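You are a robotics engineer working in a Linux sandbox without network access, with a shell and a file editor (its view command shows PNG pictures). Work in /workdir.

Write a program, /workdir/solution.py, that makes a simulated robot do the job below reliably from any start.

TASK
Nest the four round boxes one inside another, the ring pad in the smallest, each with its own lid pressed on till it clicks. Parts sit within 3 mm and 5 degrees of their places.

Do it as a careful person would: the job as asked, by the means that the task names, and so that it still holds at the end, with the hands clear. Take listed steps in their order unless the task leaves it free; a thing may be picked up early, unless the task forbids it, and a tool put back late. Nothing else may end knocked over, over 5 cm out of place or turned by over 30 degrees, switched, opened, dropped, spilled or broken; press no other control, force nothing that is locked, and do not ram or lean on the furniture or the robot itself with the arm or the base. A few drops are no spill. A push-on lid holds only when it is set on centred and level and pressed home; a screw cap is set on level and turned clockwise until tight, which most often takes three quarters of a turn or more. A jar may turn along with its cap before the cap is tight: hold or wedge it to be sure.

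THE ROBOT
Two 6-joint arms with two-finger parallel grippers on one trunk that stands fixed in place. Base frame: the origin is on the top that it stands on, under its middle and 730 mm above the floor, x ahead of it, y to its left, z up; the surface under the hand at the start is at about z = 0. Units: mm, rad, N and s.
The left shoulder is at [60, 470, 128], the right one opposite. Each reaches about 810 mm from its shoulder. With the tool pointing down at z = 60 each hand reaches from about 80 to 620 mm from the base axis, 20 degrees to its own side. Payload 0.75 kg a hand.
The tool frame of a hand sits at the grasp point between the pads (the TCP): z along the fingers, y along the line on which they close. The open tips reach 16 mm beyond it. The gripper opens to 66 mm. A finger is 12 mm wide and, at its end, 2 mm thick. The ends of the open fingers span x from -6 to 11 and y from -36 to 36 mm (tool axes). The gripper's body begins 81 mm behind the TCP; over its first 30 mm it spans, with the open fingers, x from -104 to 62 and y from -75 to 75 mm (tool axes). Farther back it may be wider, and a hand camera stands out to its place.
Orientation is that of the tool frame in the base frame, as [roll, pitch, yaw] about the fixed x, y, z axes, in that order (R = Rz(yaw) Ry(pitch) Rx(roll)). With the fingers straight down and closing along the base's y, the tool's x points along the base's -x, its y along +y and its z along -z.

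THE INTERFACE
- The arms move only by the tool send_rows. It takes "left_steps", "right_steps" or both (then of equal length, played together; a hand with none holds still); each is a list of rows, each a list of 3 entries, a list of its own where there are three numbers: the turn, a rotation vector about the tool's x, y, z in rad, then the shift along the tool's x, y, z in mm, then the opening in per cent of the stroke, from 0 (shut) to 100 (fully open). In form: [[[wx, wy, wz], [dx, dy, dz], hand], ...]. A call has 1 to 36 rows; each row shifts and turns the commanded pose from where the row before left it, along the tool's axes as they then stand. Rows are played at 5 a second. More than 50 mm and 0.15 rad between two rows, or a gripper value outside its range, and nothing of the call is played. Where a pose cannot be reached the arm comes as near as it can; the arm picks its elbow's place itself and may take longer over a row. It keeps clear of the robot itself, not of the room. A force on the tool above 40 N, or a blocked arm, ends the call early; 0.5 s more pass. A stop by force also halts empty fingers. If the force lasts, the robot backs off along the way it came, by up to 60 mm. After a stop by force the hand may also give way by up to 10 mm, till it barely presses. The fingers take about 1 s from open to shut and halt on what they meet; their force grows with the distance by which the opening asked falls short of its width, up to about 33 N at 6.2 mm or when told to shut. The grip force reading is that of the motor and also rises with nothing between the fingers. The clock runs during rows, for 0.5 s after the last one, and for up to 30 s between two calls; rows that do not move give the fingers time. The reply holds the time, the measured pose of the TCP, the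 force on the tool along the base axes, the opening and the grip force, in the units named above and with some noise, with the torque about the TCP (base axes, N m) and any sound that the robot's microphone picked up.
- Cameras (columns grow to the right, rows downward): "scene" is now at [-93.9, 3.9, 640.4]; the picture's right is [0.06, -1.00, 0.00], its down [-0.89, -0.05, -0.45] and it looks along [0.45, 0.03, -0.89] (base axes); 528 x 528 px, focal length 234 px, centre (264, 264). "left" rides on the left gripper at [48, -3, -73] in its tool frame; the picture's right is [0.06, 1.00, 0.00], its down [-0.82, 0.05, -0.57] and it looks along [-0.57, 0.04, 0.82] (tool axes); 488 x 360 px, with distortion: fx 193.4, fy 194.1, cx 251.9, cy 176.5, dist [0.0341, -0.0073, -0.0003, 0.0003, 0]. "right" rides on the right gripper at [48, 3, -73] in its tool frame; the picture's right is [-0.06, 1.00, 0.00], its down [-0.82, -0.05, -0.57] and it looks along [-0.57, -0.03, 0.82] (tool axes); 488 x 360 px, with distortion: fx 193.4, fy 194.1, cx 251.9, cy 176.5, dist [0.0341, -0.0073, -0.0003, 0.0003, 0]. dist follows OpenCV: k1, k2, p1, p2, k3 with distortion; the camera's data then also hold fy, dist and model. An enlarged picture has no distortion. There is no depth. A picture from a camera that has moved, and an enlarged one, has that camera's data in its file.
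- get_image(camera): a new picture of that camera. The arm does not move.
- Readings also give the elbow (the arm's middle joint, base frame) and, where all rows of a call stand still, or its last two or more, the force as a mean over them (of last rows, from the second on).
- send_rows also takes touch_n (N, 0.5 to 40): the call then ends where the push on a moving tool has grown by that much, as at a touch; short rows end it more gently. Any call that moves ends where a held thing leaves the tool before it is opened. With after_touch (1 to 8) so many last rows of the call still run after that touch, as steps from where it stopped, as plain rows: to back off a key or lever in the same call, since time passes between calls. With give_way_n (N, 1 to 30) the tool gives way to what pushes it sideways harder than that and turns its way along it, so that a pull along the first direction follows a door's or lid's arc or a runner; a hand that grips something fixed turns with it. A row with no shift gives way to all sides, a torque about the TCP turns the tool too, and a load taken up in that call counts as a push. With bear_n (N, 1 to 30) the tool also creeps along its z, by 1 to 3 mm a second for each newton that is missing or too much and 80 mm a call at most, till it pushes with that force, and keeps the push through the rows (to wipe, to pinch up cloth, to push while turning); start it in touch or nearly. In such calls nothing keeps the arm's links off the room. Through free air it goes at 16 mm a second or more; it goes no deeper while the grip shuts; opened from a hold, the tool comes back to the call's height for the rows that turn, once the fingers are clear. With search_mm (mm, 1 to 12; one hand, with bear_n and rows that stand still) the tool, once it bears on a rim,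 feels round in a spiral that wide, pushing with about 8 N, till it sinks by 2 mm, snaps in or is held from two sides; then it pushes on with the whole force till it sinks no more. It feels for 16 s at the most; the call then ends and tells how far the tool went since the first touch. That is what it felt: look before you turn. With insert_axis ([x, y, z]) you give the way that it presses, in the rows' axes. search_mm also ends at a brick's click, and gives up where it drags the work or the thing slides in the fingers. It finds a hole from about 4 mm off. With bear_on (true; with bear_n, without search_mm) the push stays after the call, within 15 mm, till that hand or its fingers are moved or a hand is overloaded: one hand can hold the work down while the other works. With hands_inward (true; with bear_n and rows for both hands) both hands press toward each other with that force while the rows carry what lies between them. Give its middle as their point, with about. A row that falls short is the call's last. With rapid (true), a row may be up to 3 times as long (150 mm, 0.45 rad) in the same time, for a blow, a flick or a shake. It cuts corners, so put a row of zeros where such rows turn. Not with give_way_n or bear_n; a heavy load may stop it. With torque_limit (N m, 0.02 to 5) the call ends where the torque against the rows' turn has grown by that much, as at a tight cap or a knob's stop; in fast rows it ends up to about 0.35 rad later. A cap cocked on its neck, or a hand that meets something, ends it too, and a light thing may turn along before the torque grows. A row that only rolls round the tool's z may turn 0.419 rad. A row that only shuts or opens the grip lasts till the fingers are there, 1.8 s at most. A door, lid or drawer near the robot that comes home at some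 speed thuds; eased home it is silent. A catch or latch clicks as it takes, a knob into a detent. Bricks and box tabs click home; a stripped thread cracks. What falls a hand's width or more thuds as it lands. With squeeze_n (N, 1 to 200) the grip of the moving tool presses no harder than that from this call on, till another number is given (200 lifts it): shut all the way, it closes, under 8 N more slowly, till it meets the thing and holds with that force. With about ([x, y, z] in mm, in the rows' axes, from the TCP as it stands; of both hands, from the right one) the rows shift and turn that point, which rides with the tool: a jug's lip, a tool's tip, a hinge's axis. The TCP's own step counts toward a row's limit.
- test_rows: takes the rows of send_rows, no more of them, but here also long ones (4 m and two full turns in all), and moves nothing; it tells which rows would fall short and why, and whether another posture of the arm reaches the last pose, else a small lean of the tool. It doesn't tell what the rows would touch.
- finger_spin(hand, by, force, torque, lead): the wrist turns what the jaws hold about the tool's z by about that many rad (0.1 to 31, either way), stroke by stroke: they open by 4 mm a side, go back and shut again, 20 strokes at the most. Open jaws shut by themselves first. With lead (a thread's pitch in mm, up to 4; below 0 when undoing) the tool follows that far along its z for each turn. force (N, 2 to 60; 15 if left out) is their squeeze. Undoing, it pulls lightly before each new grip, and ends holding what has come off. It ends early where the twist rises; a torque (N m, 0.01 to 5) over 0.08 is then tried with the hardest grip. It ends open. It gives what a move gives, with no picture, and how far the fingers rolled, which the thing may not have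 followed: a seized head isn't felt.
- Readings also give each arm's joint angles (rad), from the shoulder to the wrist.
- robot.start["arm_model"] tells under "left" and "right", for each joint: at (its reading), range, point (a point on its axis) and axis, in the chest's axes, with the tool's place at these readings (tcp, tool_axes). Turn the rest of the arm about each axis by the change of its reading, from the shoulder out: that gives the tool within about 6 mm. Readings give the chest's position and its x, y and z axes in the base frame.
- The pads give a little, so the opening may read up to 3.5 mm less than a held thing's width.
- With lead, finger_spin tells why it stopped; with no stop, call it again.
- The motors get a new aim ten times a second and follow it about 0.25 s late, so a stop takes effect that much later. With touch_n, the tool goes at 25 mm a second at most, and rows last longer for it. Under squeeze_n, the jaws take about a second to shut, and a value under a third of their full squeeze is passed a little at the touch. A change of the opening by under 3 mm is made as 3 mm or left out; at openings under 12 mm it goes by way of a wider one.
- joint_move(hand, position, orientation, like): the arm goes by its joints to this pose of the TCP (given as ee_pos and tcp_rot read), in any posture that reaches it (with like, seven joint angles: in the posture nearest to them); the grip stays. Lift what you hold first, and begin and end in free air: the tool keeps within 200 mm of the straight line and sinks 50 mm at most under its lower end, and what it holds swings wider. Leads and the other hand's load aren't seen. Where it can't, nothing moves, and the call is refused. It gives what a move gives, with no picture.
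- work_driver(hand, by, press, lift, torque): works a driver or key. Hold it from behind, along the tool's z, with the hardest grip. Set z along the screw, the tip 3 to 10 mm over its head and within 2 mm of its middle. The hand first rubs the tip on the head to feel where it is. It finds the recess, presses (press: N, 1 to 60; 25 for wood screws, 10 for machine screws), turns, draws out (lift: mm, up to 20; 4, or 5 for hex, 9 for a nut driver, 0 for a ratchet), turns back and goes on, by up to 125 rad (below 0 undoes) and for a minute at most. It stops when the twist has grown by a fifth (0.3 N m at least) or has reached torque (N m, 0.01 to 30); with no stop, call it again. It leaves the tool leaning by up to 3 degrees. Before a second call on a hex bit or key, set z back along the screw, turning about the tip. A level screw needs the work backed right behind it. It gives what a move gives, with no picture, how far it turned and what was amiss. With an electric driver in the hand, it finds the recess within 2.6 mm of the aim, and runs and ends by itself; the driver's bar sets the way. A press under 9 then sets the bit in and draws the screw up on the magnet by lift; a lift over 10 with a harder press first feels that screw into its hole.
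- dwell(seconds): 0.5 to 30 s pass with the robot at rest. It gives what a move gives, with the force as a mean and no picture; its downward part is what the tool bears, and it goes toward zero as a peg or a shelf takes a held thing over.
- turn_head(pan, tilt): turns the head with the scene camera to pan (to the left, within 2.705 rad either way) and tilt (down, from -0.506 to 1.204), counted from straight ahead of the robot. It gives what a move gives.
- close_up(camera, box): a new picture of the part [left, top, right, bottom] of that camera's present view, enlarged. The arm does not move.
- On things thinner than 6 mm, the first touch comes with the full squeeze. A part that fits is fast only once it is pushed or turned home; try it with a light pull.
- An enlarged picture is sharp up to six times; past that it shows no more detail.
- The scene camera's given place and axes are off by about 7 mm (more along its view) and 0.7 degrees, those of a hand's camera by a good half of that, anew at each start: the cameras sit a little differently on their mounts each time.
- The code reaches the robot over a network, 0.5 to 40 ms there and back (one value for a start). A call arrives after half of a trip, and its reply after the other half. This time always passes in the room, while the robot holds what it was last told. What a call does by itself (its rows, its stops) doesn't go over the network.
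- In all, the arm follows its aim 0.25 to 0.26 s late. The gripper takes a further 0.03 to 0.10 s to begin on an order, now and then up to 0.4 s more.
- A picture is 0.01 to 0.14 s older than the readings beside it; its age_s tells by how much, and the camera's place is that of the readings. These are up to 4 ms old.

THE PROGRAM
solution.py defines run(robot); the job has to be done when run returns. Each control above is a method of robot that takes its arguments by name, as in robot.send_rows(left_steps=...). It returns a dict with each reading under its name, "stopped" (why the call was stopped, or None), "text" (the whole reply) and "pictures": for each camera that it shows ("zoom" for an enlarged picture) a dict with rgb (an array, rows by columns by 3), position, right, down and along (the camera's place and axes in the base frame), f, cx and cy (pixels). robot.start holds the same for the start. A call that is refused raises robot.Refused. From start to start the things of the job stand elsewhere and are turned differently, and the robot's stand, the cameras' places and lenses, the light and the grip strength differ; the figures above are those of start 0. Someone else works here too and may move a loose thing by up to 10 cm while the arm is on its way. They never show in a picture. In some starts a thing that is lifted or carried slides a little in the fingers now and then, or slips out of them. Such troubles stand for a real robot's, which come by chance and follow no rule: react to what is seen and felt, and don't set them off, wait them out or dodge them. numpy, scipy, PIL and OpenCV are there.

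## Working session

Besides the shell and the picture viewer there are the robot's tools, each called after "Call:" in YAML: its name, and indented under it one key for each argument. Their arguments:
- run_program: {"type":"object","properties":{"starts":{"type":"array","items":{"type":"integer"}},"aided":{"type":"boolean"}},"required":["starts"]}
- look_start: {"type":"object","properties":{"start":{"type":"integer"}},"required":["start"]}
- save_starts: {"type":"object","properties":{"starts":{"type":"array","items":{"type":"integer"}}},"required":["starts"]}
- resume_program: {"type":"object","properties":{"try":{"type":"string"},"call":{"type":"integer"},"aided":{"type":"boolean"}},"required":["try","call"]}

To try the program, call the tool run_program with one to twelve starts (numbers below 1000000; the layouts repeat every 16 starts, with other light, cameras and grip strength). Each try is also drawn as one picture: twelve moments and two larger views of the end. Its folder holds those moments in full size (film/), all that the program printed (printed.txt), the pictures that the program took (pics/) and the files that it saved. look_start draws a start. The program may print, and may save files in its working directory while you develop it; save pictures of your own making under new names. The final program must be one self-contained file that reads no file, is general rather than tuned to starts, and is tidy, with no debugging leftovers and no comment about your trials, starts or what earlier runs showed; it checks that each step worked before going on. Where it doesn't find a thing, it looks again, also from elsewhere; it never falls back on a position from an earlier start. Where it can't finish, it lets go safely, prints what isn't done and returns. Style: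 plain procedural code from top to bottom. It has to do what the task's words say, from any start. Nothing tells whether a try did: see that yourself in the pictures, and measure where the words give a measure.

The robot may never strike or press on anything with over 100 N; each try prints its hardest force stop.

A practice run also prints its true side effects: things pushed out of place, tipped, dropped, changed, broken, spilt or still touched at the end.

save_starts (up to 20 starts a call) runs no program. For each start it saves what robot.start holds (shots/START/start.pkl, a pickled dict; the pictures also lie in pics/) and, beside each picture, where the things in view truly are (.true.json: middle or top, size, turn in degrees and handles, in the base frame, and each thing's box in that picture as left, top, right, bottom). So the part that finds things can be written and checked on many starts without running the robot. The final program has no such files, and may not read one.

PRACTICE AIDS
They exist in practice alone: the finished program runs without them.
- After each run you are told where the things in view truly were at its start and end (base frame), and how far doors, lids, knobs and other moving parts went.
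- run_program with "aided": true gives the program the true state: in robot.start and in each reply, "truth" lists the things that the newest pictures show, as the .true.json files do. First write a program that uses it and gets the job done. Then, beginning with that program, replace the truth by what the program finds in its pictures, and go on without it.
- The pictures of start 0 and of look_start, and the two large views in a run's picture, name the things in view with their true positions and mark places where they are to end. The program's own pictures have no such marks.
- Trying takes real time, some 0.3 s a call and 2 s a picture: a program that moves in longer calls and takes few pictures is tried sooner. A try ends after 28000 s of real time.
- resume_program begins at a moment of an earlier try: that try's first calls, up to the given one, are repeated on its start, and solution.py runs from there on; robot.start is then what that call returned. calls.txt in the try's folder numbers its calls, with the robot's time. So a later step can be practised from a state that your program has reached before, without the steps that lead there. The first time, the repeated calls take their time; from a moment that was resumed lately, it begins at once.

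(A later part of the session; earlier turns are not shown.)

Call:
run_program:
  starts: [0]
  aided: true

```text
start 0: the program ran to its end; ended at 3 s after 15 calls; force stops 0; side effects: none; picture: runs/004_start0/film.png
truly, at the start (base frame, mm): pink round box middle [151.0, -274.0, 45.0], turned 16.0 degrees; yellow round box middle [401.0, 136.0, 34.0], turned -106.0 degrees; purple round box middle [118.0, -97.0, 22.0], turned 144.0 degrees; ring pad middle [100.0, -25.0, 20.0], turned -48.0 degrees; teal round lid middle [177.0, 292.0, 28.0], turned -169.0 degrees; pink round lid middle [354.0, -170.0, 26.0], turned 98.0 degrees; yellow round lid middle [348.0, 330.0, 25.0], turned 98.0 degrees; purple round lid middle [402.0, 10.0, 23.0], turned -98.0 degrees; teal round box middle [245.0, 5.0, 57.0], turned -90.0 degrees; round box board middle [245.0, 5.0, 5.0], turned 90.0 degrees
truly, at the end (base frame, mm): pink round box middle [151.0, -274.0, 45.0], turned 16.0 degrees; yellow round box middle [401.0, 136.0, 34.0], turned -106.0 degrees; purple round box middle [118.0, -97.0, 22.0], turned 144.0 degrees; ring pad middle [100.0, -25.0, 20.0], turned -48.0 degrees; teal round lid middle [177.0, 292.0, 28.0], turned -169.0 degrees; pink round lid middle [354.0, -170.0, 26.0], turned 98.0 degrees; yellow round lid middle [348.0, 330.0, 25.0], turned 98.0 degrees; purple round lid middle [402.0, 10.0, 23.0], turned -98.0 degrees; teal round box middle [245.0, 5.0, 57.0], turned -90.0 degrees; round box board middle [245.0, 5.0, 5.0], turned 90.0 degrees
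 lid', 'centre': [354.0, -170.0, 26.0], 'size': [123.0, 123.0, 34.0], 'yaw': 98.0, 'tilt': 0, 'foot_top_z': [9.0, 43.0]}, {'name': 'yellow round lid', 'centre': [348.0, 330.0, 25.0], 'size': [87.0, 87.0, 31.0], 'yaw': 98.0, 'tilt': 0, 'foot_top_z': [9.0, 40.0]}, {'name': 'purple round lid', 'centre': [402.0, 10.0, 23.0], 'size': [51.0, 49.0, 28.0], 'yaw': -98.0, 'tilt': 0, 'foot_top_z': [9.0, 37.0]}, {'name': 'teal round box', 'centre': [245.0, 5.0, 57.0], 'size': [152.0, 152.0, 95.0], 'yaw': -90.0, 'tilt': 0, 'foot_top_z': [9.0, 104.0]}, {'name': 'round box board', 'centre': [245.0, 5.0, 5.0], 'size': [660.0, 320.0, 9.0], 'yaw': 90.0, 'tilt': 0, 'foot_top_z': [0.0, 9.0]}], 'pictures': {}}
{'stopped': None, 'text': 'right hand would fall short: row 1 (row 1: joint 5 at its end (1 is at the shoulder); short by 498.0 mm and 0.0 rad; no clear posture reaches the last pose from here)', 'right hand would fall short': 'row 1 (row 1: joint 5 at its end (1 is at the shoulder); short by 498.0 mm and 0.0 rad; no clear posture reaches the last pose from here)', 'truth': [{'name': 'pink round box', 'centre': [151.0, -274.0, 45.0], 'size': [116.0, 116.0, 72.0], 'yaw': 16.0, 'tilt': 0, 'foot_top_z': [9.0, 81.0]}, {'name': 'yellow round box', 'centre': [401.0, 136.0, 34.0], 'size': [80.0, 80.0, 49.0], 'yaw': -106.0, 'tilt': 0, 'foot_top_z': [9.0, 58.0]}, {'name': 'purple round box', 'centre': [118.0, -97.0, 22.0], 'size': [44.0, 43.0, 26.0], 'yaw': 144.0, 'tilt': 0, 'foot_top_z': [9.0, 35.0]}, {'name': 'ring pad', 'centre': [100.0, -25.0, 20.0], 'size': [35.0, 35.0, 21.0], 'yaw': -48.0, 'tilt': 0, 'foot_top_z': [9.0, 30.0]}, {'name': 'teal round lid', 'centre': [177.0, 292.0, 28.0], 'size': [159.0, 159.0, 37.0], 'yaw': -169.0, 'tilt': 0, 'foot_top_z': [9.0, 46.0]}, {'name': 'pink round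 lid', 'centre': [354.0, -170.0, 26.0], 'size': [123.0, 123.0, 34.0], 'yaw': 98.0, 'tilt': 0, 'foot_top_z': [9.0, 43.0]}, {'name': 'yellow round lid', 'centre': [348.0, 330.0, 25.0], 'size': [87.0, 87.0, 31.0], 'yaw': 98.0, 'tilt': 0, 'foot_top_z': [9.0, 40.0]}, {'name': 'purple round lid', 'centre': [402.0, 10.0, 23.0], 'size': [51.0, 49.0, 28.0], 'yaw': -98.0, 'tilt': 0, 'foot_top_z': [9.0, 37.0]}, {'name': 'teal round box', 'centre': [245.0, 5.0, 57.0], 'size': [152.0, 152.0, 95.0], 'yaw': -90.0, 'tilt': 0, 'foot_top_z': [9.0, 104.0]}, {'name': 'round box board', 'centre': [245.0, 5.0, 5.0], 'size': [660.0, 320.0, 9.0], 'yaw': 90.0, 'tilt': 0, 'foot_top_z': [0.0, 9.0]}], 'pictures': {}}
```

```bash
cd /workdir; ls -R runs/004_start0; cut -c1-500 runs/004_start0/printed.txt; cat runs/004_start0/calls.txt | cut -c1-200
```

```text
runs/004_start0:
calls.txt
film
film.png
pics
printed.txt
solution.py

runs/004_start0/film:
00_0s.png
01_0s.png
02_0s.png
03_0s.png
04_0s.png
05_0s.png
06_3s.png
07_3s.png
08_3s.png
09_3s.png
10_3s.png
11_3s.png

runs/004_start0/pics:
000_left.json
000_left.png
000_right.json
000_right.png
000_scene.json
000_scene.png
001_zoom.json
001_zoom.png
002_zoom.json
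002_zoom.png
003_zoom.json
003_zoom.png
004_zoom.json
004_zoom.png
005_zoom.json
005_zoom.png
006_zoom.json
006_zoom.png
007_zoom.json
007_zoom.png
008_zoom.json
008_zoom.png
009_zoom.json
009_zoom.png
010_zoom.json
010_zoom.png
011_zoom.json
011_zoom.png
pink round box [np.float64(371.45042807160314), np.float64(286.9863376939913)] {'position': array([-93.9,   3.9, 640.4]), 'right': array([ 0.0596, -0.9982,  0.    ]), 'down': array([-0.8928, -0.0533, -0.4473]), 'along': array([ 0.4465,  0.0267, -0.8944]), 'f': 1401.0, 'cx': -378.0, 'cy': 132.0, 'age_s': 0.033, 'rgb': (528, 528, 3)}
yellow round box [np.float64(232.81524181487856), np.float64(209.91255191508094)] {'position': array([-93.9,   3.9, 640.4]), 'right': array([ 0.0597, -0.9982,  0.    ]), 'down': array([-0.8928, -0.0534, -0.4473]), 'along': array([ 0.4465,  0.0267, -0.8944]), 'f': 1401.0, 'cx': 456.0, 'cy': 594.0, 'age_s': 0.029, 'rgb': (528, 528, 3)}
purple round box [np.float64(305.0242474350312), np.float64(297.5914498813436)] {'position': array([-93.9,   3.9, 640.4]), 'right': array([ 0.0597, -0.9982,  0.    ]), 'down': array([-0.8928, -0.0534, -0.4473]), 'along': array([ 0.4465,  0.0267, -0.8944]), 'f': 1401.0, 'cx': 18.0, 'cy': 66.0, 'age_s': 0.026, 'rgb': (528, 528, 3)}
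ring pad [np.float64(278.7182801423402), np.float64(302.605519017623)] {'position': array([-93.9,   3.9, 640.4]), 'right': array([ 0.0597, -0.9982,  0.    ]), 'down': array([-0.8928, -0.0534, -0.4473]), 'along': array([ 0.4465,  0.0267, -0.8944]), 'f': 1401.0, 'cx': 180.0, 'cy': 36.0, 'age_s': 0.056, 'rgb': (528, 528, 3)}
teal round lid [np.float64(170.2815131072427), np.float64(269.7792617018442)] {'position': array([-93.9,   3.9, 640.4]), 'right': array([ 0.0597, -0.9982,  0.    ]), 'down': array([-0.8928, -0.0534, -0.4473]), 'along': array([ 0.4465,  0.0267, -0.8944]), 'f': 1401.0, 'cx': 828.0, 'cy': 234.0, 'age_s': 0.053, 'rgb': (528, 528, 3)}
pink round lid [np.float64(326.76888306731746), np.float64(227.69591316046103)] {'position': array([-93.9,   3.9, 640.4]), 'right': array([ 0.0597, -0.9982,  0.    ]), 'down': array([-0.8928, -0.0534, -0.4473]), 'along': array([ 0.4465,  0.0267, -0.8944]), 'f': 1401.0, 'cx': -108.0, 'cy': 486.0, 'age_s': 0.026, 'rgb': (528, 528, 3)}
yellow round lid [np.float64(171.6306209732339), np.float64(221.82890117518673)] {'position': array([-93.9,   3.9, 640.4]), 'right': array([ 0.0597, -0.9982,  0.    ]), 'down': array([-0.8928, -0.0534, -0.4473]), 'along': array([ 0.4465,  0.0267, -0.8944]), 'f': 1401.0, 'cx': 822.0, 'cy': 522.0, 'age_s': 0.023, 'rgb': (528, 528, 3)}
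purple round lid [np.float64(271.06641039839315), np.float64(213.63532509330088)] {'position': array([-93.9,   3.9, 640.4]), 'right': array([ 0.0597, -0.9982,  0.    ]), 'down': array([-0.8928, -0.0534, -0.4473]), 'along': array([ 0.4465,  0.0267, -0.8944]), 'f': 1401.0, 'cx': 222.0, 'cy': 570.0, 'age_s': 0.053, 'rgb': (528, 528, 3)}
teal round box [np.float64(270.61382131237366), np.float64(249.54420357979345)] {'position': array([-93.9,   3.9, 640.4]), 'right': array([ 0.0597, -0.9982,  0.    ]), 'down': array([-0.8928, -0.0534, -0.4473]), 'along': array([ 0.4465,  0.0267, -0.8944]), 'f': 1401.0, 'cx': 228.0, 'cy': 354.0, 'age_s': 0.05, 'rgb': (528, 528, 3)}
dict_keys(['stopped', 'text', '6.00 times; it has an f, cx and cy of its own', 'truth', 'pictures'])
6.00 times; it has an f, cx and cy of its own
{'position': array([300.1, -64.3, 318.3]), 'right': array([ 0.0594,  0.9982, -0.0134]), 'down': array([ 0.8214, -0.0412,  0.5689]), 'along': array([ 0.5673, -0.0448, -0.8223]), 'f': 477.2, 'cx': 368.9, 'cy': 423.4, 'age_s': 0.025, 'rgb': (360, 488, 3)}
{'position': array([300.2, -64.3, 318.3]), 'right': array([ 0.0594,  0.9982, -0.0134]), 'down': array([ 0.8214, -0.0412,  0.569 ]), 'along': array([ 0.5674, -0.0449, -0.8223]), 'f': 1172.2, 'cx': -164.4, 'cy': 577.2, 'age_s': 0.055, 'rgb': (360, 488, 3)}
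dict_keys(['stopped', 'text', 'time', 'left_ee_pos', 'left_tcp_rot', 'left_ft_force', 'left_moment', 'left_finger_gap', 'left_grasp_force', 'left_joint angles', 'left_elbow', 'right_ee_pos', 'right_tcp_rot', 'right_ft_force', 'right_moment', 'right_finger_gap', 'right_grasp_force', 'right_joint angles', 'right_elbow', "right joints allow a turn about the tool's z of", 'chest position', 'chest axes', 'head pan, tilt', 'truth', 'pictures']) dict_keys([])
time: 1.5
left_ee_pos: [349.2, 229.5, 249.0]
left_tcp_rot: [3.135, -0.009, 3.138]
left_ft_force: [-0.5, -0.4, -0.5]
left_moment: [-0.05, -0.19, 0.02]
left_finger_gap: 66.0
left_grasp_force: 0.1
left_joint angles: [0.693, 0.066, 0.0, 1.419, 0.0, 1.667, 0.689]
left_elbow: [120.9, 419.1, 422.9]
right_ee_pos: [350.0, -65.4, 275.0]
right_tcp_rot: [3.136, 0.005, 3.14]
right_ft_force: [-4.1, -5.1, -7.2]
right_moment: [2.42, -1.64, 0.02]
right_finger_gap: 66.0
right_grasp_force: 0.0
right_joint angles: [0.949, 0.747, 0.0, 0.232, 0.0, 2.157, 0.949]
right_elbow: [203.9, -269.0, 308.0]
right joints allow a turn about the tool's z of: [2.094, -4.014]
chest position: [0.1, 0.1, 127.9]
chest axes: [[1.0, 0.0, 0.0], [0.0, 1.0, 0.0], [0.0, 0.0, 1.0]]
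head pan, tilt: [0.059, 1.107]
dict_keys(['stopped', 'text', 'time', 'left_ee_pos', 'left_tcp_rot', 'left_ft_force', 'left_mean force', 'left_moment', 'left_finger_gap', 'left_grasp_force', 'left_joint angles', 'left_elbow', 'right_ee_pos', 'right_tcp_rot', 'right_ft_force', 'right_mean force', 'right_moment', 'right_finger_gap', 'right_grasp_force', 'right_joint angles', 'right_elbow', 'chest position', 'chest axes', 'head pan, tilt', 'truth', 'pictures']) dict_keys([])
time: 3.0
left_ee_pos: [349.2, 229.5, 249.1]
left_tcp_rot: [3.135, -0.009, 3.138]
left_ft_force: [-0.2, -0.2, -0.6]
left_mean force: [-0.41, -0.56, -1.06]
left_moment: [-0.04, -0.18, 0.04]
left_finger_gap: 66.0
left_grasp_force: 0.0
left_joint angles: [0.693, 0.066, 0.0, 1.419, 0.002, 1.667, 0.689]
left_elbow: [120.9, 419.1, 422.9]
right_ee_pos: [350.3, -65.3, 275.9]
right_tcp_rot: [3.134, 0.007, 3.14]
right_ft_force: [0.1, 0.5, -2.7]
right_mean force: [0.37, 0.28, -3.17]
right_moment: [1.89, -1.24, 0.04]
right_finger_gap: 66.0
right_grasp_force: 0.2
right_joint angles: [0.949, 0.75, 0.0, 0.223, 0.0, 2.159, 0.949]
right_elbow: [205.1, -268.0, 307.0]
chest position: [0.1, 0.1, 127.9]
chest axes: [[1.0, 0.0, 0.0], [0.0, 1.0, 0.0], [0.0, 0.0, 1.0]]
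head pan, tilt: [0.059, 1.107]
{'stopped': None, 'text': 'right hand would fall short: row 1, 2, 3 (row 1: joint 5 at its end (1 is at the shoulder); short by 8.0 mm and 0.0 rad; no clear posture reaches the last pose from here; it does with the tool turned by [0.524, 0.0, 0.0] rad about the base axes)', 'right hand would fall short': 'row 1, 2, 3 (row 1: joint 5 at its end (1 is at the shoulder); short by 8.0 mm and 0.0 rad; no clear posture reaches the last pose from here; it does with the tool turned by [0.524, 0.0, 0.0] r
{'stopped': None, 'text': 'right hand would fall short: row 1 (row 1: joint 5 at its end (1 is at the shoulder); short by 498.0 mm and 0.0 rad; no clear posture reaches the last pose from here)', 'right hand would fall short': 'row 1 (row 1: joint 5 at its end (1 is at the shoulder); short by 498.0 mm and 0.0 rad; no clear posture reaches the last pose from here)', 'truth': [{'name': 'pink round box', 'centre': [151.0, -274.0, 45.0], 'size': [116.0, 116.0, 72.0], 'yaw': 16.0, 'tilt': 0, 'foot_to
1 0.0 s close_up
2 0.1 s close_up
3 0.1 s close_up
4 0.1 s close_up
5 0.1 s close_up
6 0.2 s close_up
7 0.2 s close_up
8 0.2 s close_up
9 0.3 s close_up
10 0.3 s close_up
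11 0.3 s close_up
12 1.5 s send_rows
13 3.0 s dwell
14 3.0 s test_rows
15 3.0 s test_rows
```

View /workdir/runs/004_start0/film.png

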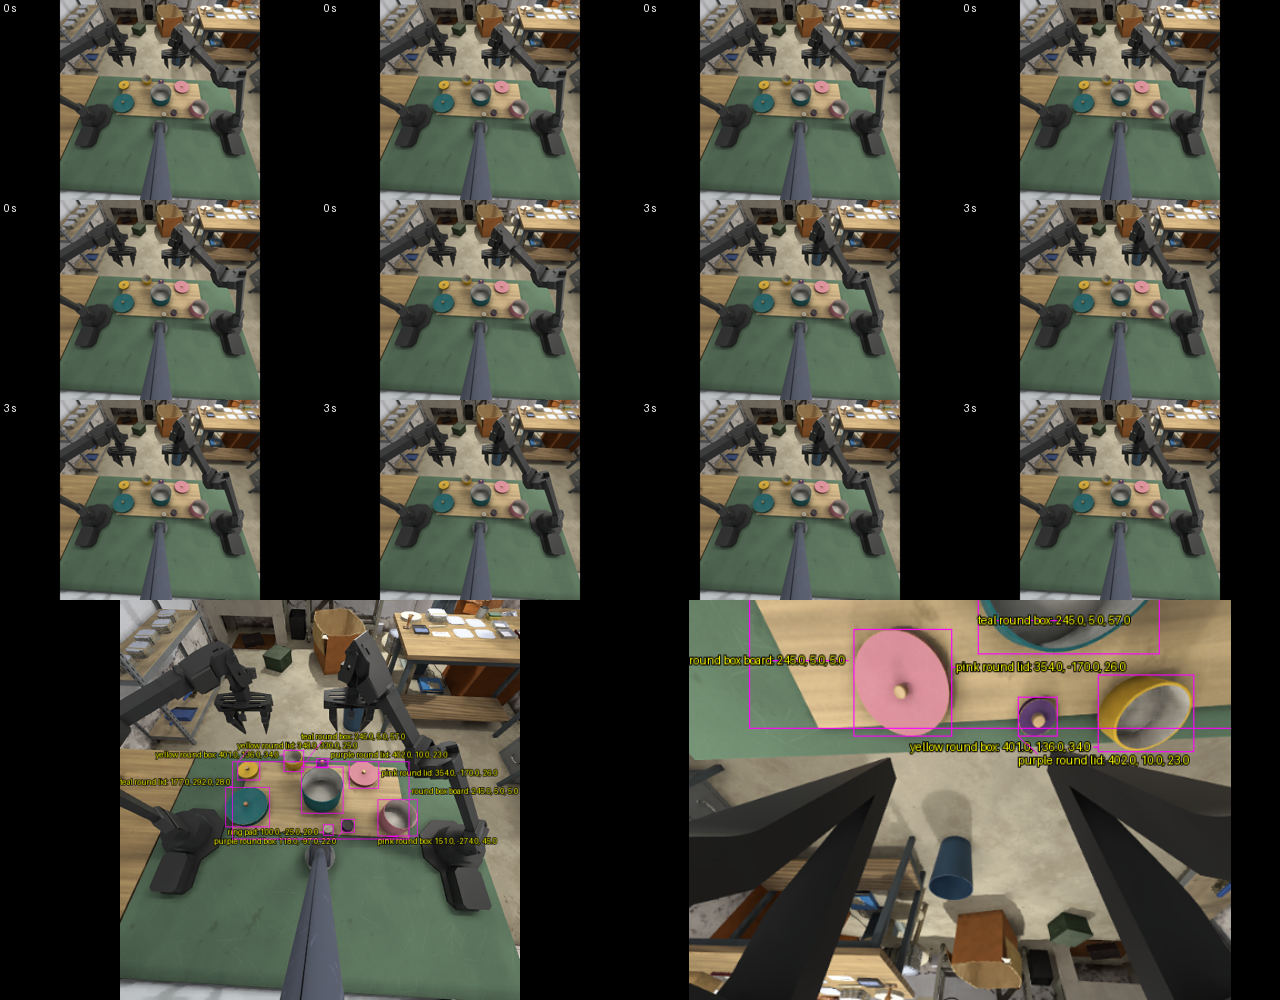

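```bash
cd /workdir; cat > mont.py <<'E'
import sys,cv2,numpy as np,os
def mont(files,cols,out='m.png',scale=1.0,label=True):
    ims=[]
    for f in files:
        im=cv2.imread(f) if isinstance(f,str) else f
        if scale!=1: im=cv2.resize(im,None,fx=scale,fy=scale,interpolation=cv2.INTER_AREA if scale<1 else cv2.INTER_CUBIC)
        im=im.copy()
        if label and isinstance(f,str): cv2.putText(im,os.path.basename(f)[:-4],(3,14),0,0.5,(0,255,255),1)
        ims.append(im)
    H=max(i.shape[0] for i in ims);W=max(i.shape[1] for i in ims)
    rows=(len(ims)+cols-1)//cols
    M=np.zeros((rows*H,cols*W,3),np.uint8)
    for k,i in enumerate(ims): M[k//cols*H:k//cols*H+i.shape[0],k%cols*W:k%cols*W+i.shape[1]]=i
    cv2.imwrite(out,M)
if __name__=='__main__':
    mont(sys.argv[3:],int(sys.argv[1]),scale=float(sys.argv[2]))
E
python3 mont.py 3 1 runs/004_start0/pics/00[1-9]_zoom.png
```

```text
(no output)
```

View /workdir/m.png

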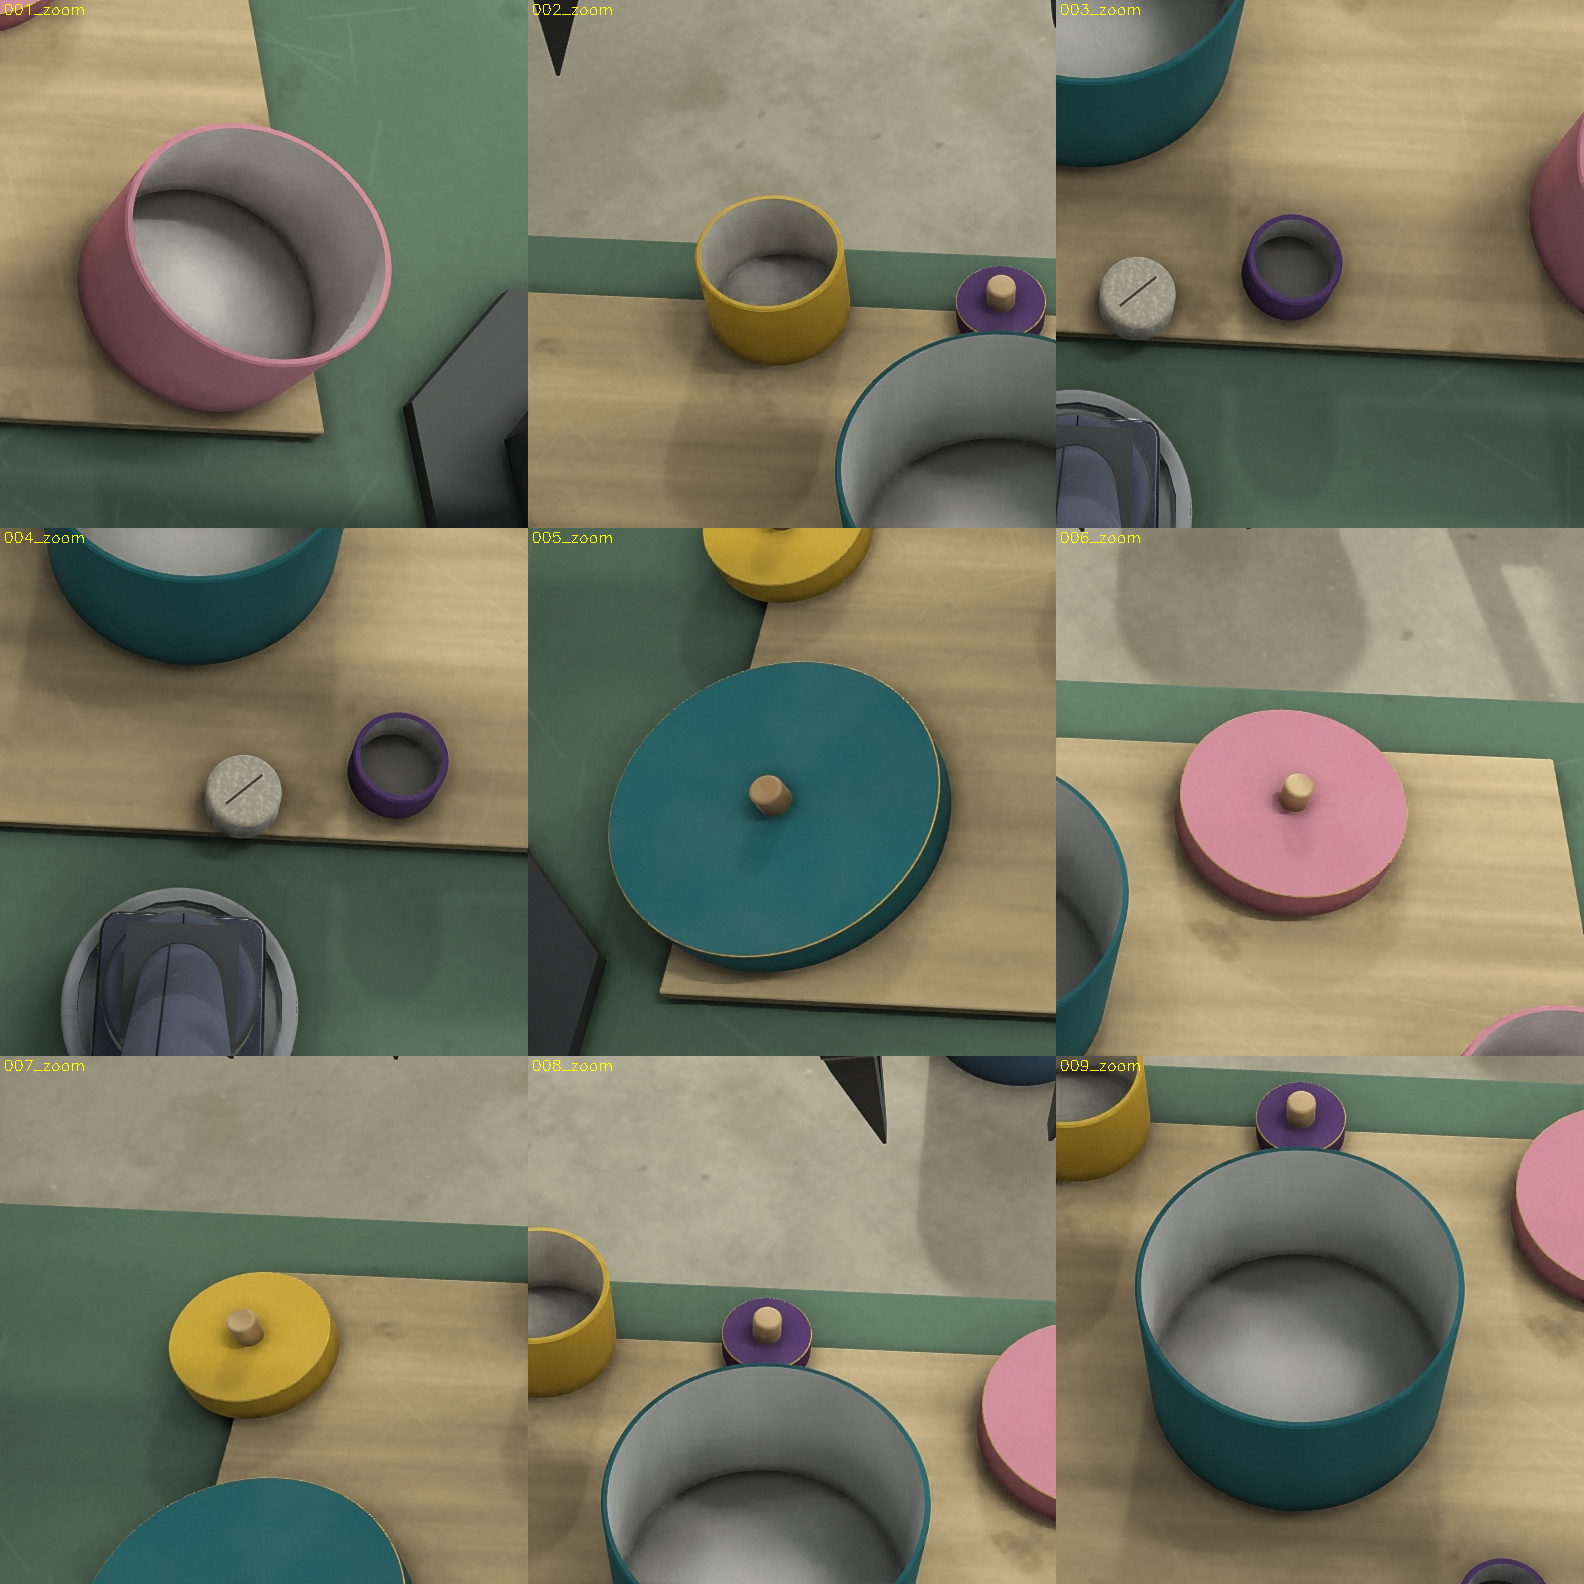

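```bash
cd /workdir; df -h . | tail -1; mkdir -p dev; cat > dev/log.py <<'E'
import pickle, time
class Logged:
    def __init__(self, robot):
        self._r = robot; self.start = robot.start; self.Refused = robot.Refused; self.log = []; self.n = 0; self.tag = ''
        self._add('start', {}, robot.start)
    def _add(self, name, kw, r):
        q = {k: v for k, v in r.items() if k != 'pictures'}
        q['pictures'] = {c: {k: v for k, v in p.items() if k != 'rgb'} for c, p in r.get('pictures', {}).items()}
        if q['pictures'] and name != 'start': self.n += 1
        self.log.append(dict(call=name, kw=kw, r=q, pic=self.n if q['pictures'] else None, tag=self.tag))
    def __getattr__(self, name):
        def f(**kw):
            r = getattr(self._r, name)(**kw); self._add(name, kw, r); return r
        return f
    def save(self):
        pickle.dump(self.log, open('log.pkl', 'wb'))
E
cat > dev/base.py <<'E'
import numpy as np
from scipy.spatial.transform import Rotation as Rot
def rv(w): return Rot.from_rotvec(w).as_matrix()
def vr(R): return Rot.from_matrix(R).as_rotvec()
S={}
def note(r):
    for h in ('left','right'):
        if h+'_ee_pos' in r:
            S[h]=dict(p=np.array(r[h+'_ee_pos']),R=Rot.from_euler('xyz',r[h+'_tcp_rot']).as_matrix(),gap=r[h+'_finger_gap'],F=np.array(r[h+'_ft_force']),q=np.array(r[h+'_joint angles']))
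    return r
G={'left':100,'right':100}
def step(robot,h,dp,dw=(0,0,0),v=25,tail=0,**kw):
    dp=np.array(dp,float);dw=np.array(dw,float)
    n=int(max(1,np.ceil(np.linalg.norm(dp)/v),np.ceil(np.linalg.norm(dw)/0.1)))
    R=S[h]['R'];rows=[]
    for i in range(n):
        rows.append([(R.T@dw/n).tolist(),(R.T@dp/n).tolist(),G[h]]);R=rv(dw/n)@R
    rows+=[[[0,0,0],[0,0,0],G[h]]]*tail
    return note(robot.send_rows(**{h+'_steps':rows},**kw))
def goto(robot,h,p,R,it=2,**kw):
    for i in range(it):
        r=step(robot,h,np.array(p)-S[h]['p'],vr(R@S[h]['R'].T),**kw)
    return r
def pose(az,lean=0):
    return rv([0,0,az])@rv([0,-lean,0])@np.diag([-1.,1,-1])
E
cat > dev/e1.py <<'E'
def run(robot):
    robot=Logged(robot);note(robot.start)
    try:
        h='right'
        goto(robot,h,[290,-120,170],pose(0.9),it=3)
        robot.tag='zero'
        for i in range(3): step(robot,h,[0,0,0])
        for ax in range(3):
            for sg,n in ((1,12),(-1,20),(1,16)):
                for i in range(n):
                    robot.tag='ax%d'%ax
                    step(robot,h,np.eye(3)[ax]*sg*1.0)
            robot.tag='dwell'
            for i in range(3): note(robot.dwell(seconds=2))
        for ax in range(3):
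            for sg,n in ((1,6),(-1,12),(1,10)):
                for i in range(n):
                    robot.tag='rot%d'%ax
                    step(robot,h,[0,0,0],np.eye(3)[ax]*sg*0.006)
    finally: robot.save()
E
cat dev/log.py dev/base.py dev/e1.py > solution.py
```

```text
/dev/vda        252G  1.4G   80G   2% /
```

Call:
run_program:
  starts: [0]

```text
start 0: the program ran to its end; ended at 196 s after 243 calls; force stops 0; side effects: none; picture: runs/005_start0/film.png
truly, at the start (base frame, mm): pink round box middle [151.0, -274.0, 45.0], turned 16.0 degrees; yellow round box middle [401.0, 136.0, 34.0], turned -106.0 degrees; purple round box middle [118.0, -97.0, 22.0], turned 144.0 degrees; ring pad middle [100.0, -25.0, 20.0], turned -48.0 degrees; teal round lid middle [177.0, 292.0, 28.0], turned -169.0 degrees; pink round lid middle [354.0, -170.0, 26.0], turned 98.0 degrees; yellow round lid middle [348.0, 330.0, 25.0], turned 98.0 degrees; purple round lid middle [402.0, 10.0, 23.0], turned -98.0 degrees; teal round box middle [245.0, 5.0, 57.0], turned -90.0 degrees; round box board middle [245.0, 5.0, 5.0], turned 90.0 degrees
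truly, at the end (base frame, mm): pink round box middle [151.0, -274.0, 45.0], turned 16.0 degrees; yellow round box middle [401.0, 136.0, 34.0], turned -106.0 degrees; purple round box middle [118.0, -97.0, 22.0], turned 144.0 degrees; ring pad middle [100.0, -25.0, 20.0], turned -48.0 degrees; teal round lid middle [177.0, 292.0, 28.0], turned -169.0 degrees; pink round lid middle [354.0, -170.0, 26.0], turned 98.0 degrees; yellow round lid middle [348.0, 330.0, 25.0], turned 98.0 degrees; purple round lid middle [402.0, 10.0, 23.0], turned -98.0 degrees; teal round box middle [245.0, 5.0, 57.0], turned -90.0 degrees; round box board middle [245.0, 5.0, 5.0], turned 90.0 degrees
```

```bash
cd /workdir; ls runs/005_start0; cat > dev/a1.py <<'E'
import pickle,sys,numpy as np
from scipy.spatial.transform import Rotation as Rot
np.set_printoptions(precision=1,suppress=True,linewidth=200)
L=pickle.load(open(sys.argv[1]+'/log.pkl','rb'))
h='right'
c=None
for e in L[:int(sys.argv[3])]:
    r=e['r'];p=np.array(r[h+'_ee_pos']);R=Rot.from_euler('xyz',r[h+'_tcp_rot'])
    if e['tag']=='zero' and c is None: c=np.zeros(3);cw=np.zeros(3);p0=p;R0=R
    if c is None: print(p,r[h+'_tcp_rot']);continue
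    for row in e['kw'].get(h+'_steps',[]): c=c+R.apply(row[1]);cw=cw+R.apply(row[0])
    if L.index(e)>=int(sys.argv[2]): print(e['tag'],c,p-p0,(R*R0.inv()).as_rotvec()*1000,np.array(r[h+'_ft_force']),(np.array(r[h+'_joint angles'])*1000).astype(int)[[0,1,3,4,5,6]])
E
python3 dev/a1.py runs/005_start0 0 60
```

```text
calls.txt
film
film.png
log.pkl
pics
printed.txt
solution.py
[347.9 -67.7 246. ] [-3.129, -0.009, 3.142]
[ 291.7 -119.7  164.4] [-3.14, -0.014, -2.25]
[ 289.7 -119.9  170.1] [-3.14, 0.002, -2.236]
[ 289.3 -120.4  170.2] [-3.14, -0.002, -2.236]
zero [0. 0. 0.] [0. 0. 0.] [0. 0. 0.] [ 2.9  1.9 -3.7] [ 991  209 1491   -2 1443   84]
zero [0. 0. 0.] [0.  0.  0.2] [0. 0. 0.] [ 2.8  3.  -3.5] [ 991  209 1491    0 1443   84]
zero [0. 0. 0.] [-0.1  0.   0.3] [ 1.6 -1.2  0. ] [ 2.1  2.3 -3.6] [ 991  209 1491    0 1443   84]
ax0 [ 1. -0.  0.] [-0.2 -0.2  0.5] [ 1.6 -1.2  0. ] [ 0.3  2.2 -3.5] [ 991  209 1491    0 1443   84]
ax0 [ 2.  0. -0.] [ 0.3 -0.5  0.6] [ 2.2 -0.4 -0. ] [-1.8 -1.8 -4.9] [ 990  209 1491    0 1443   82]
ax0 [ 3.  0. -0.] [ 1.  -0.9  0.6] [ 2.2 -0.4 -0. ] [-3.  -2.7 -6.3] [ 988  209 1489    0 1443   80]
ax0 [ 4.  0. -0.] [ 2.  -1.1  1.8] [ 4.4 -0.9  0. ] [-6.4 -7.  -8. ] [ 984  209 1487    0 1447   79]
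ax0 [ 5. -0.  0.] [ 3.  -1.2  2.8] [ 6.  -2.1  0. ] [-6.2 -7.9 -8.5] [ 983  209 1484    0 1447   77]
ax0 [ 6. -0.  0.] [ 3.3 -1.2  3. ] [ 6.  -2.1  0. ] [-4.3 -6.1 -6.7] [ 983  209 1484    0 1447   75]
ax0 [ 7. -0.  0.] [ 4.5 -1.7  3.8] [ 6.7 -2.7  0. ] [-4.4 -5.4 -5.1] [ 979  209 1480    0 1449   73]
ax0 [ 8. -0.  0.] [ 5.6 -2.   3.9] [ 6.7 -2.7  0. ] [-5.  -4.3 -4.7] [ 977  209 1480    0 1447   70]
ax0 [ 9. -0.  0.] [ 6.1 -1.9  4.4] [ 7.8 -4.6  0. ] [-7.7 -9.6 -6.6] [ 976  209 1478    0 1447   68]
ax0 [10. -0.  0.] [ 6.8 -2.4  4.6] [ 9.4 -5.9  0. ] [-6.8 -8.5 -7.4] [ 974  209 1478    0 1447   66]
ax0 [11. -0.  0.] [ 7.4 -2.3  5.1] [10.1 -6.6  0. ] [ -8.2 -10.1  -6.8] [ 972  209 1477    0 1447   65]
ax0 [12.  0.  0.] [ 9.2 -1.6  7. ] [16.1 -8.6  2. ] [ -9.4 -11.7  -7.4] [ 970  209 1470    0 1449   63]
ax0 [11.  0.  0.] [ 9.3 -1.6  7.1] [16.1 -8.6  2. ] [-2.4 -3.4 -2.1] [ 970  209 1470    0 1449   63]
ax0 [10.  0.  0.] [ 9.3 -1.5  7.1] [16.1 -8.6  2. ] [ 0.  -0.8 -1.2] [ 970  209 1470    0 1449   63]
ax0 [9. 0. 0.] [ 9.2 -1.5  7.1] [16.1 -8.6  2. ] [2.2 2.5 1.8] [ 970  209 1470    0 1449   63]
ax0 [8. 0. 0.] [ 8.7 -1.2  7.1] [16.1 -8.6  0. ] [6.  6.3 3. ] [ 972  209 1470    0 1449   65]
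ax0 [7. 0. 0.] [ 8.  -0.9  6.9] [16.1 -8.6  0. ] [6.2 7.7 4. ] [ 974  209 1470    0 1449   66]
ax0 [6. 0. 0.] [ 7.4 -0.6  6.9] [16.1 -8.6  0. ] [5.9 6.2 3.2] [ 976  209 1470    0 1449   68]
ax0 [5. 0. 0.] [ 5.9 -1.   5.3] [11.4 -4.9  0. ] [ 8.  10.1  5.1] [ 977  209 1475    0 1449   72]
ax0 [4. 0. 0.] [ 5.2 -0.6  5.1] [11.4 -4.9  0. ] [6.1 8.2 4.1] [ 979  209 1477    0 1449   73]
ax0 [3. 0. 0.] [ 4.4 -0.5  5.1] [11.4 -4.9  0. ] [7.9 9.  5. ] [ 981  208 1477    0 1449   75]
ax0 [2. 0. 0.] [ 2.9 -0.4  3.7] [ 8.3 -4.   0. ] [ 8.3 12.7  6.2] [ 984  208 1482    0 1447   79]
ax0 [1. 0. 0.] [ 2.3 -0.7  2.9] [ 6.7 -2.7  0. ] [ 9.1 12.9  5.5] [ 984  208 1484    0 1445   79]
ax0 [0. 0. 0.] [1.  0.  2.6] [ 5.2 -1.5  0. ] [10.1 13.6  4.8] [ 988  208 1485    0 1445   82]
ax0 [-1.  0.  0.] [ 0.4 -0.4  1.8] [ 4.5 -0.7  0. ] [10.5 14.2  4.7] [ 990  208 1489    0 1445   82]
ax0 [-2.  0.  0.] [-0.7  0.1  1.6] [ 4.5 -0.7  0. ] [10.6 13.4  4.9] [ 991  208 1489    0 1445   86]
ax0 [-3.  0.  0.] [-1.4 -0.4  1. ] [ 0.7  0.9 -0. ] [10.8 15.   4.1] [ 993  208 1492    0 1445   86]
ax0 [-4.  0.  0.] [-2.5  0.3  0.4] [ 0.7  0.9 -0. ] [11.4 15.1  4.9] [ 995  206 1494    0 1443   87]
ax0 [-5.  0.  0.] [-3.5 -0.2 -0.2] [-0.1  1.5 -0. ] [11.1 14.8  2.8] [ 997  206 1497    0 1442   91]
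ax0 [-6.  0.  0.] [-4.6  0.1 -0.2] [-0.1  1.5 -0. ] [11.6 15.9  4.8] [1000  204 1499    0 1442   93]
ax0 [-7.  0.  0.] [-6.1 -0.1 -0.4] [-0.1  1.5 -0. ] [11.5 15.9  4.5] [1002  201 1504    0 1440   96]
ax0 [-8.  0.  0.] [-6.7  0.  -0.1] [-0.1  1.5 -0. ] [10.1 16.2  3.7] [1004  201 1506    0 1440   96]
ax0 [-7.  0.  0.] [-6.8 -0.1 -0.2] [-0.1  1.5 -0. ] [ 9.3 14.2  2.8] [1004  199 1506    0 1440   96]
ax0 [-6.  0.  0.] [-6.8 -0.2 -0.1] [-0.1  1.5 -0. ] [ 6.5 10.7  1. ] [1004  199 1506    0 1440   96]
ax0 [-5.  0.  0.] [-6.8 -0.2  0. ] [-0.1  1.5 -0. ] [ 2.5  6.9 -0.3] [1004  199 1508    0 1440   96]
ax0 [-4.  0.  0.] [-5.8 -0.8  0. ] [0.6 0.8 2. ] [-1.   0.2 -4.7] [1000  199 1508    0 1440   93]
ax0 [-3.  0.  0.] [-5.3 -1.   0.3] [0.6 0.8 2. ] [-4.7 -5.  -8.5] [1000  199 1506    0 1440   93]
ax0 [-2.  0.  0.] [-4.7 -1.3  0.6] [ 2.2 -0.4  2. ] [-2.4 -4.1 -6.5] [ 998  199 1506    0 1440   91]
ax0 [-1.  0.  0.] [-4.2 -1.4  0.8] [ 2.2 -0.4  2. ] [-3.5 -5.1 -6.2] [ 997  197 1504    0 1440   89]
ax0 [-0.  0.  0.] [-2.6 -1.7  1.8] [ 5.5 -2.8  0. ] [-6.1 -7.6 -8. ] [ 993  197 1503    0 1440   86]
ax0 [1. 0. 0.] [-2.  -1.8  2.1] [ 5.5 -2.8  0. ] [-6.1 -7.6 -7.4] [ 991  197 1501    0 1440   84]
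ax0 [2. 0. 0.] [-1.1 -2.   2.3] [ 8.3 -2.4  0. ] [-4.7 -5.9 -4.8] [ 990  197 1501    0 1440   82]
ax0 [3. 0. 0.] [ 0.4 -2.4  3. ] [ 9. -3.  0.] [-5.8 -7.9 -7.7] [ 986  197 1497    0 1440   80]
ax0 [4. 0. 0.] [ 1.1 -1.8  4.6] [11.4 -4.9  0. ] [-8.1 -9.5 -7.8] [ 986  197 1492    0 1442   79]
ax0 [5. 0. 0.] [ 1.8 -2.2  4.8] [13.  -6.1  0. ] [-7.6 -9.  -7.2] [ 984  197 1492    0 1442   77]
ax0 [6. 0. 0.] [ 2.9 -1.8  6.2] [16.1 -8.6  0. ] [ -7.5 -10.3  -7.7] [ 983  197 1489    0 1442   75]
ax0 [7. 0. 0.] [ 3.9 -2.4  6.3] [16.1 -8.6  0. ] [-7.7 -9.7 -5.1] [ 979  197 1487    0 1442   73]
ax0 [8. 0. 0.] [ 4.7 -2.1  7.1] [17.7 -9.8  0. ] [ -8.8 -11.4  -7.7] [ 977  197 1484    0 1442   70]
dwell [8. 0. 0.] [ 5.2 -1.9  7.7] [ 18.5 -10.5   0. ] [-6.9 -9.6 -4.2] [ 977  199 1482    0 1443   70]
dwell [8. 0. 0.] [ 5.5 -1.7  8.1] [ 18.5 -10.5   0. ] [-7.5 -9.1 -4.4] [ 976  199 1480    0 1443   70]
dwell [8. 0. 0.] [ 6.  -1.6  8.3] [ 20.1 -11.7   0. ] [-5.2 -7.  -4.3] [ 976  199 1478    2 1445   70]
ax1 [8. 1. 0.] [ 6.1 -1.5  8.4] [ 20.1 -11.7   0. ] [ -8.5 -13.3  -6.1] [ 976  199 1478    2 1445   70]
ax1 [8. 2. 0.] [ 6.6 -0.8  8.4] [ 20.1 -11.7   0. ] [ -9.8 -14.4  -6.7] [ 976  202 1475    2 1445   70]
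```

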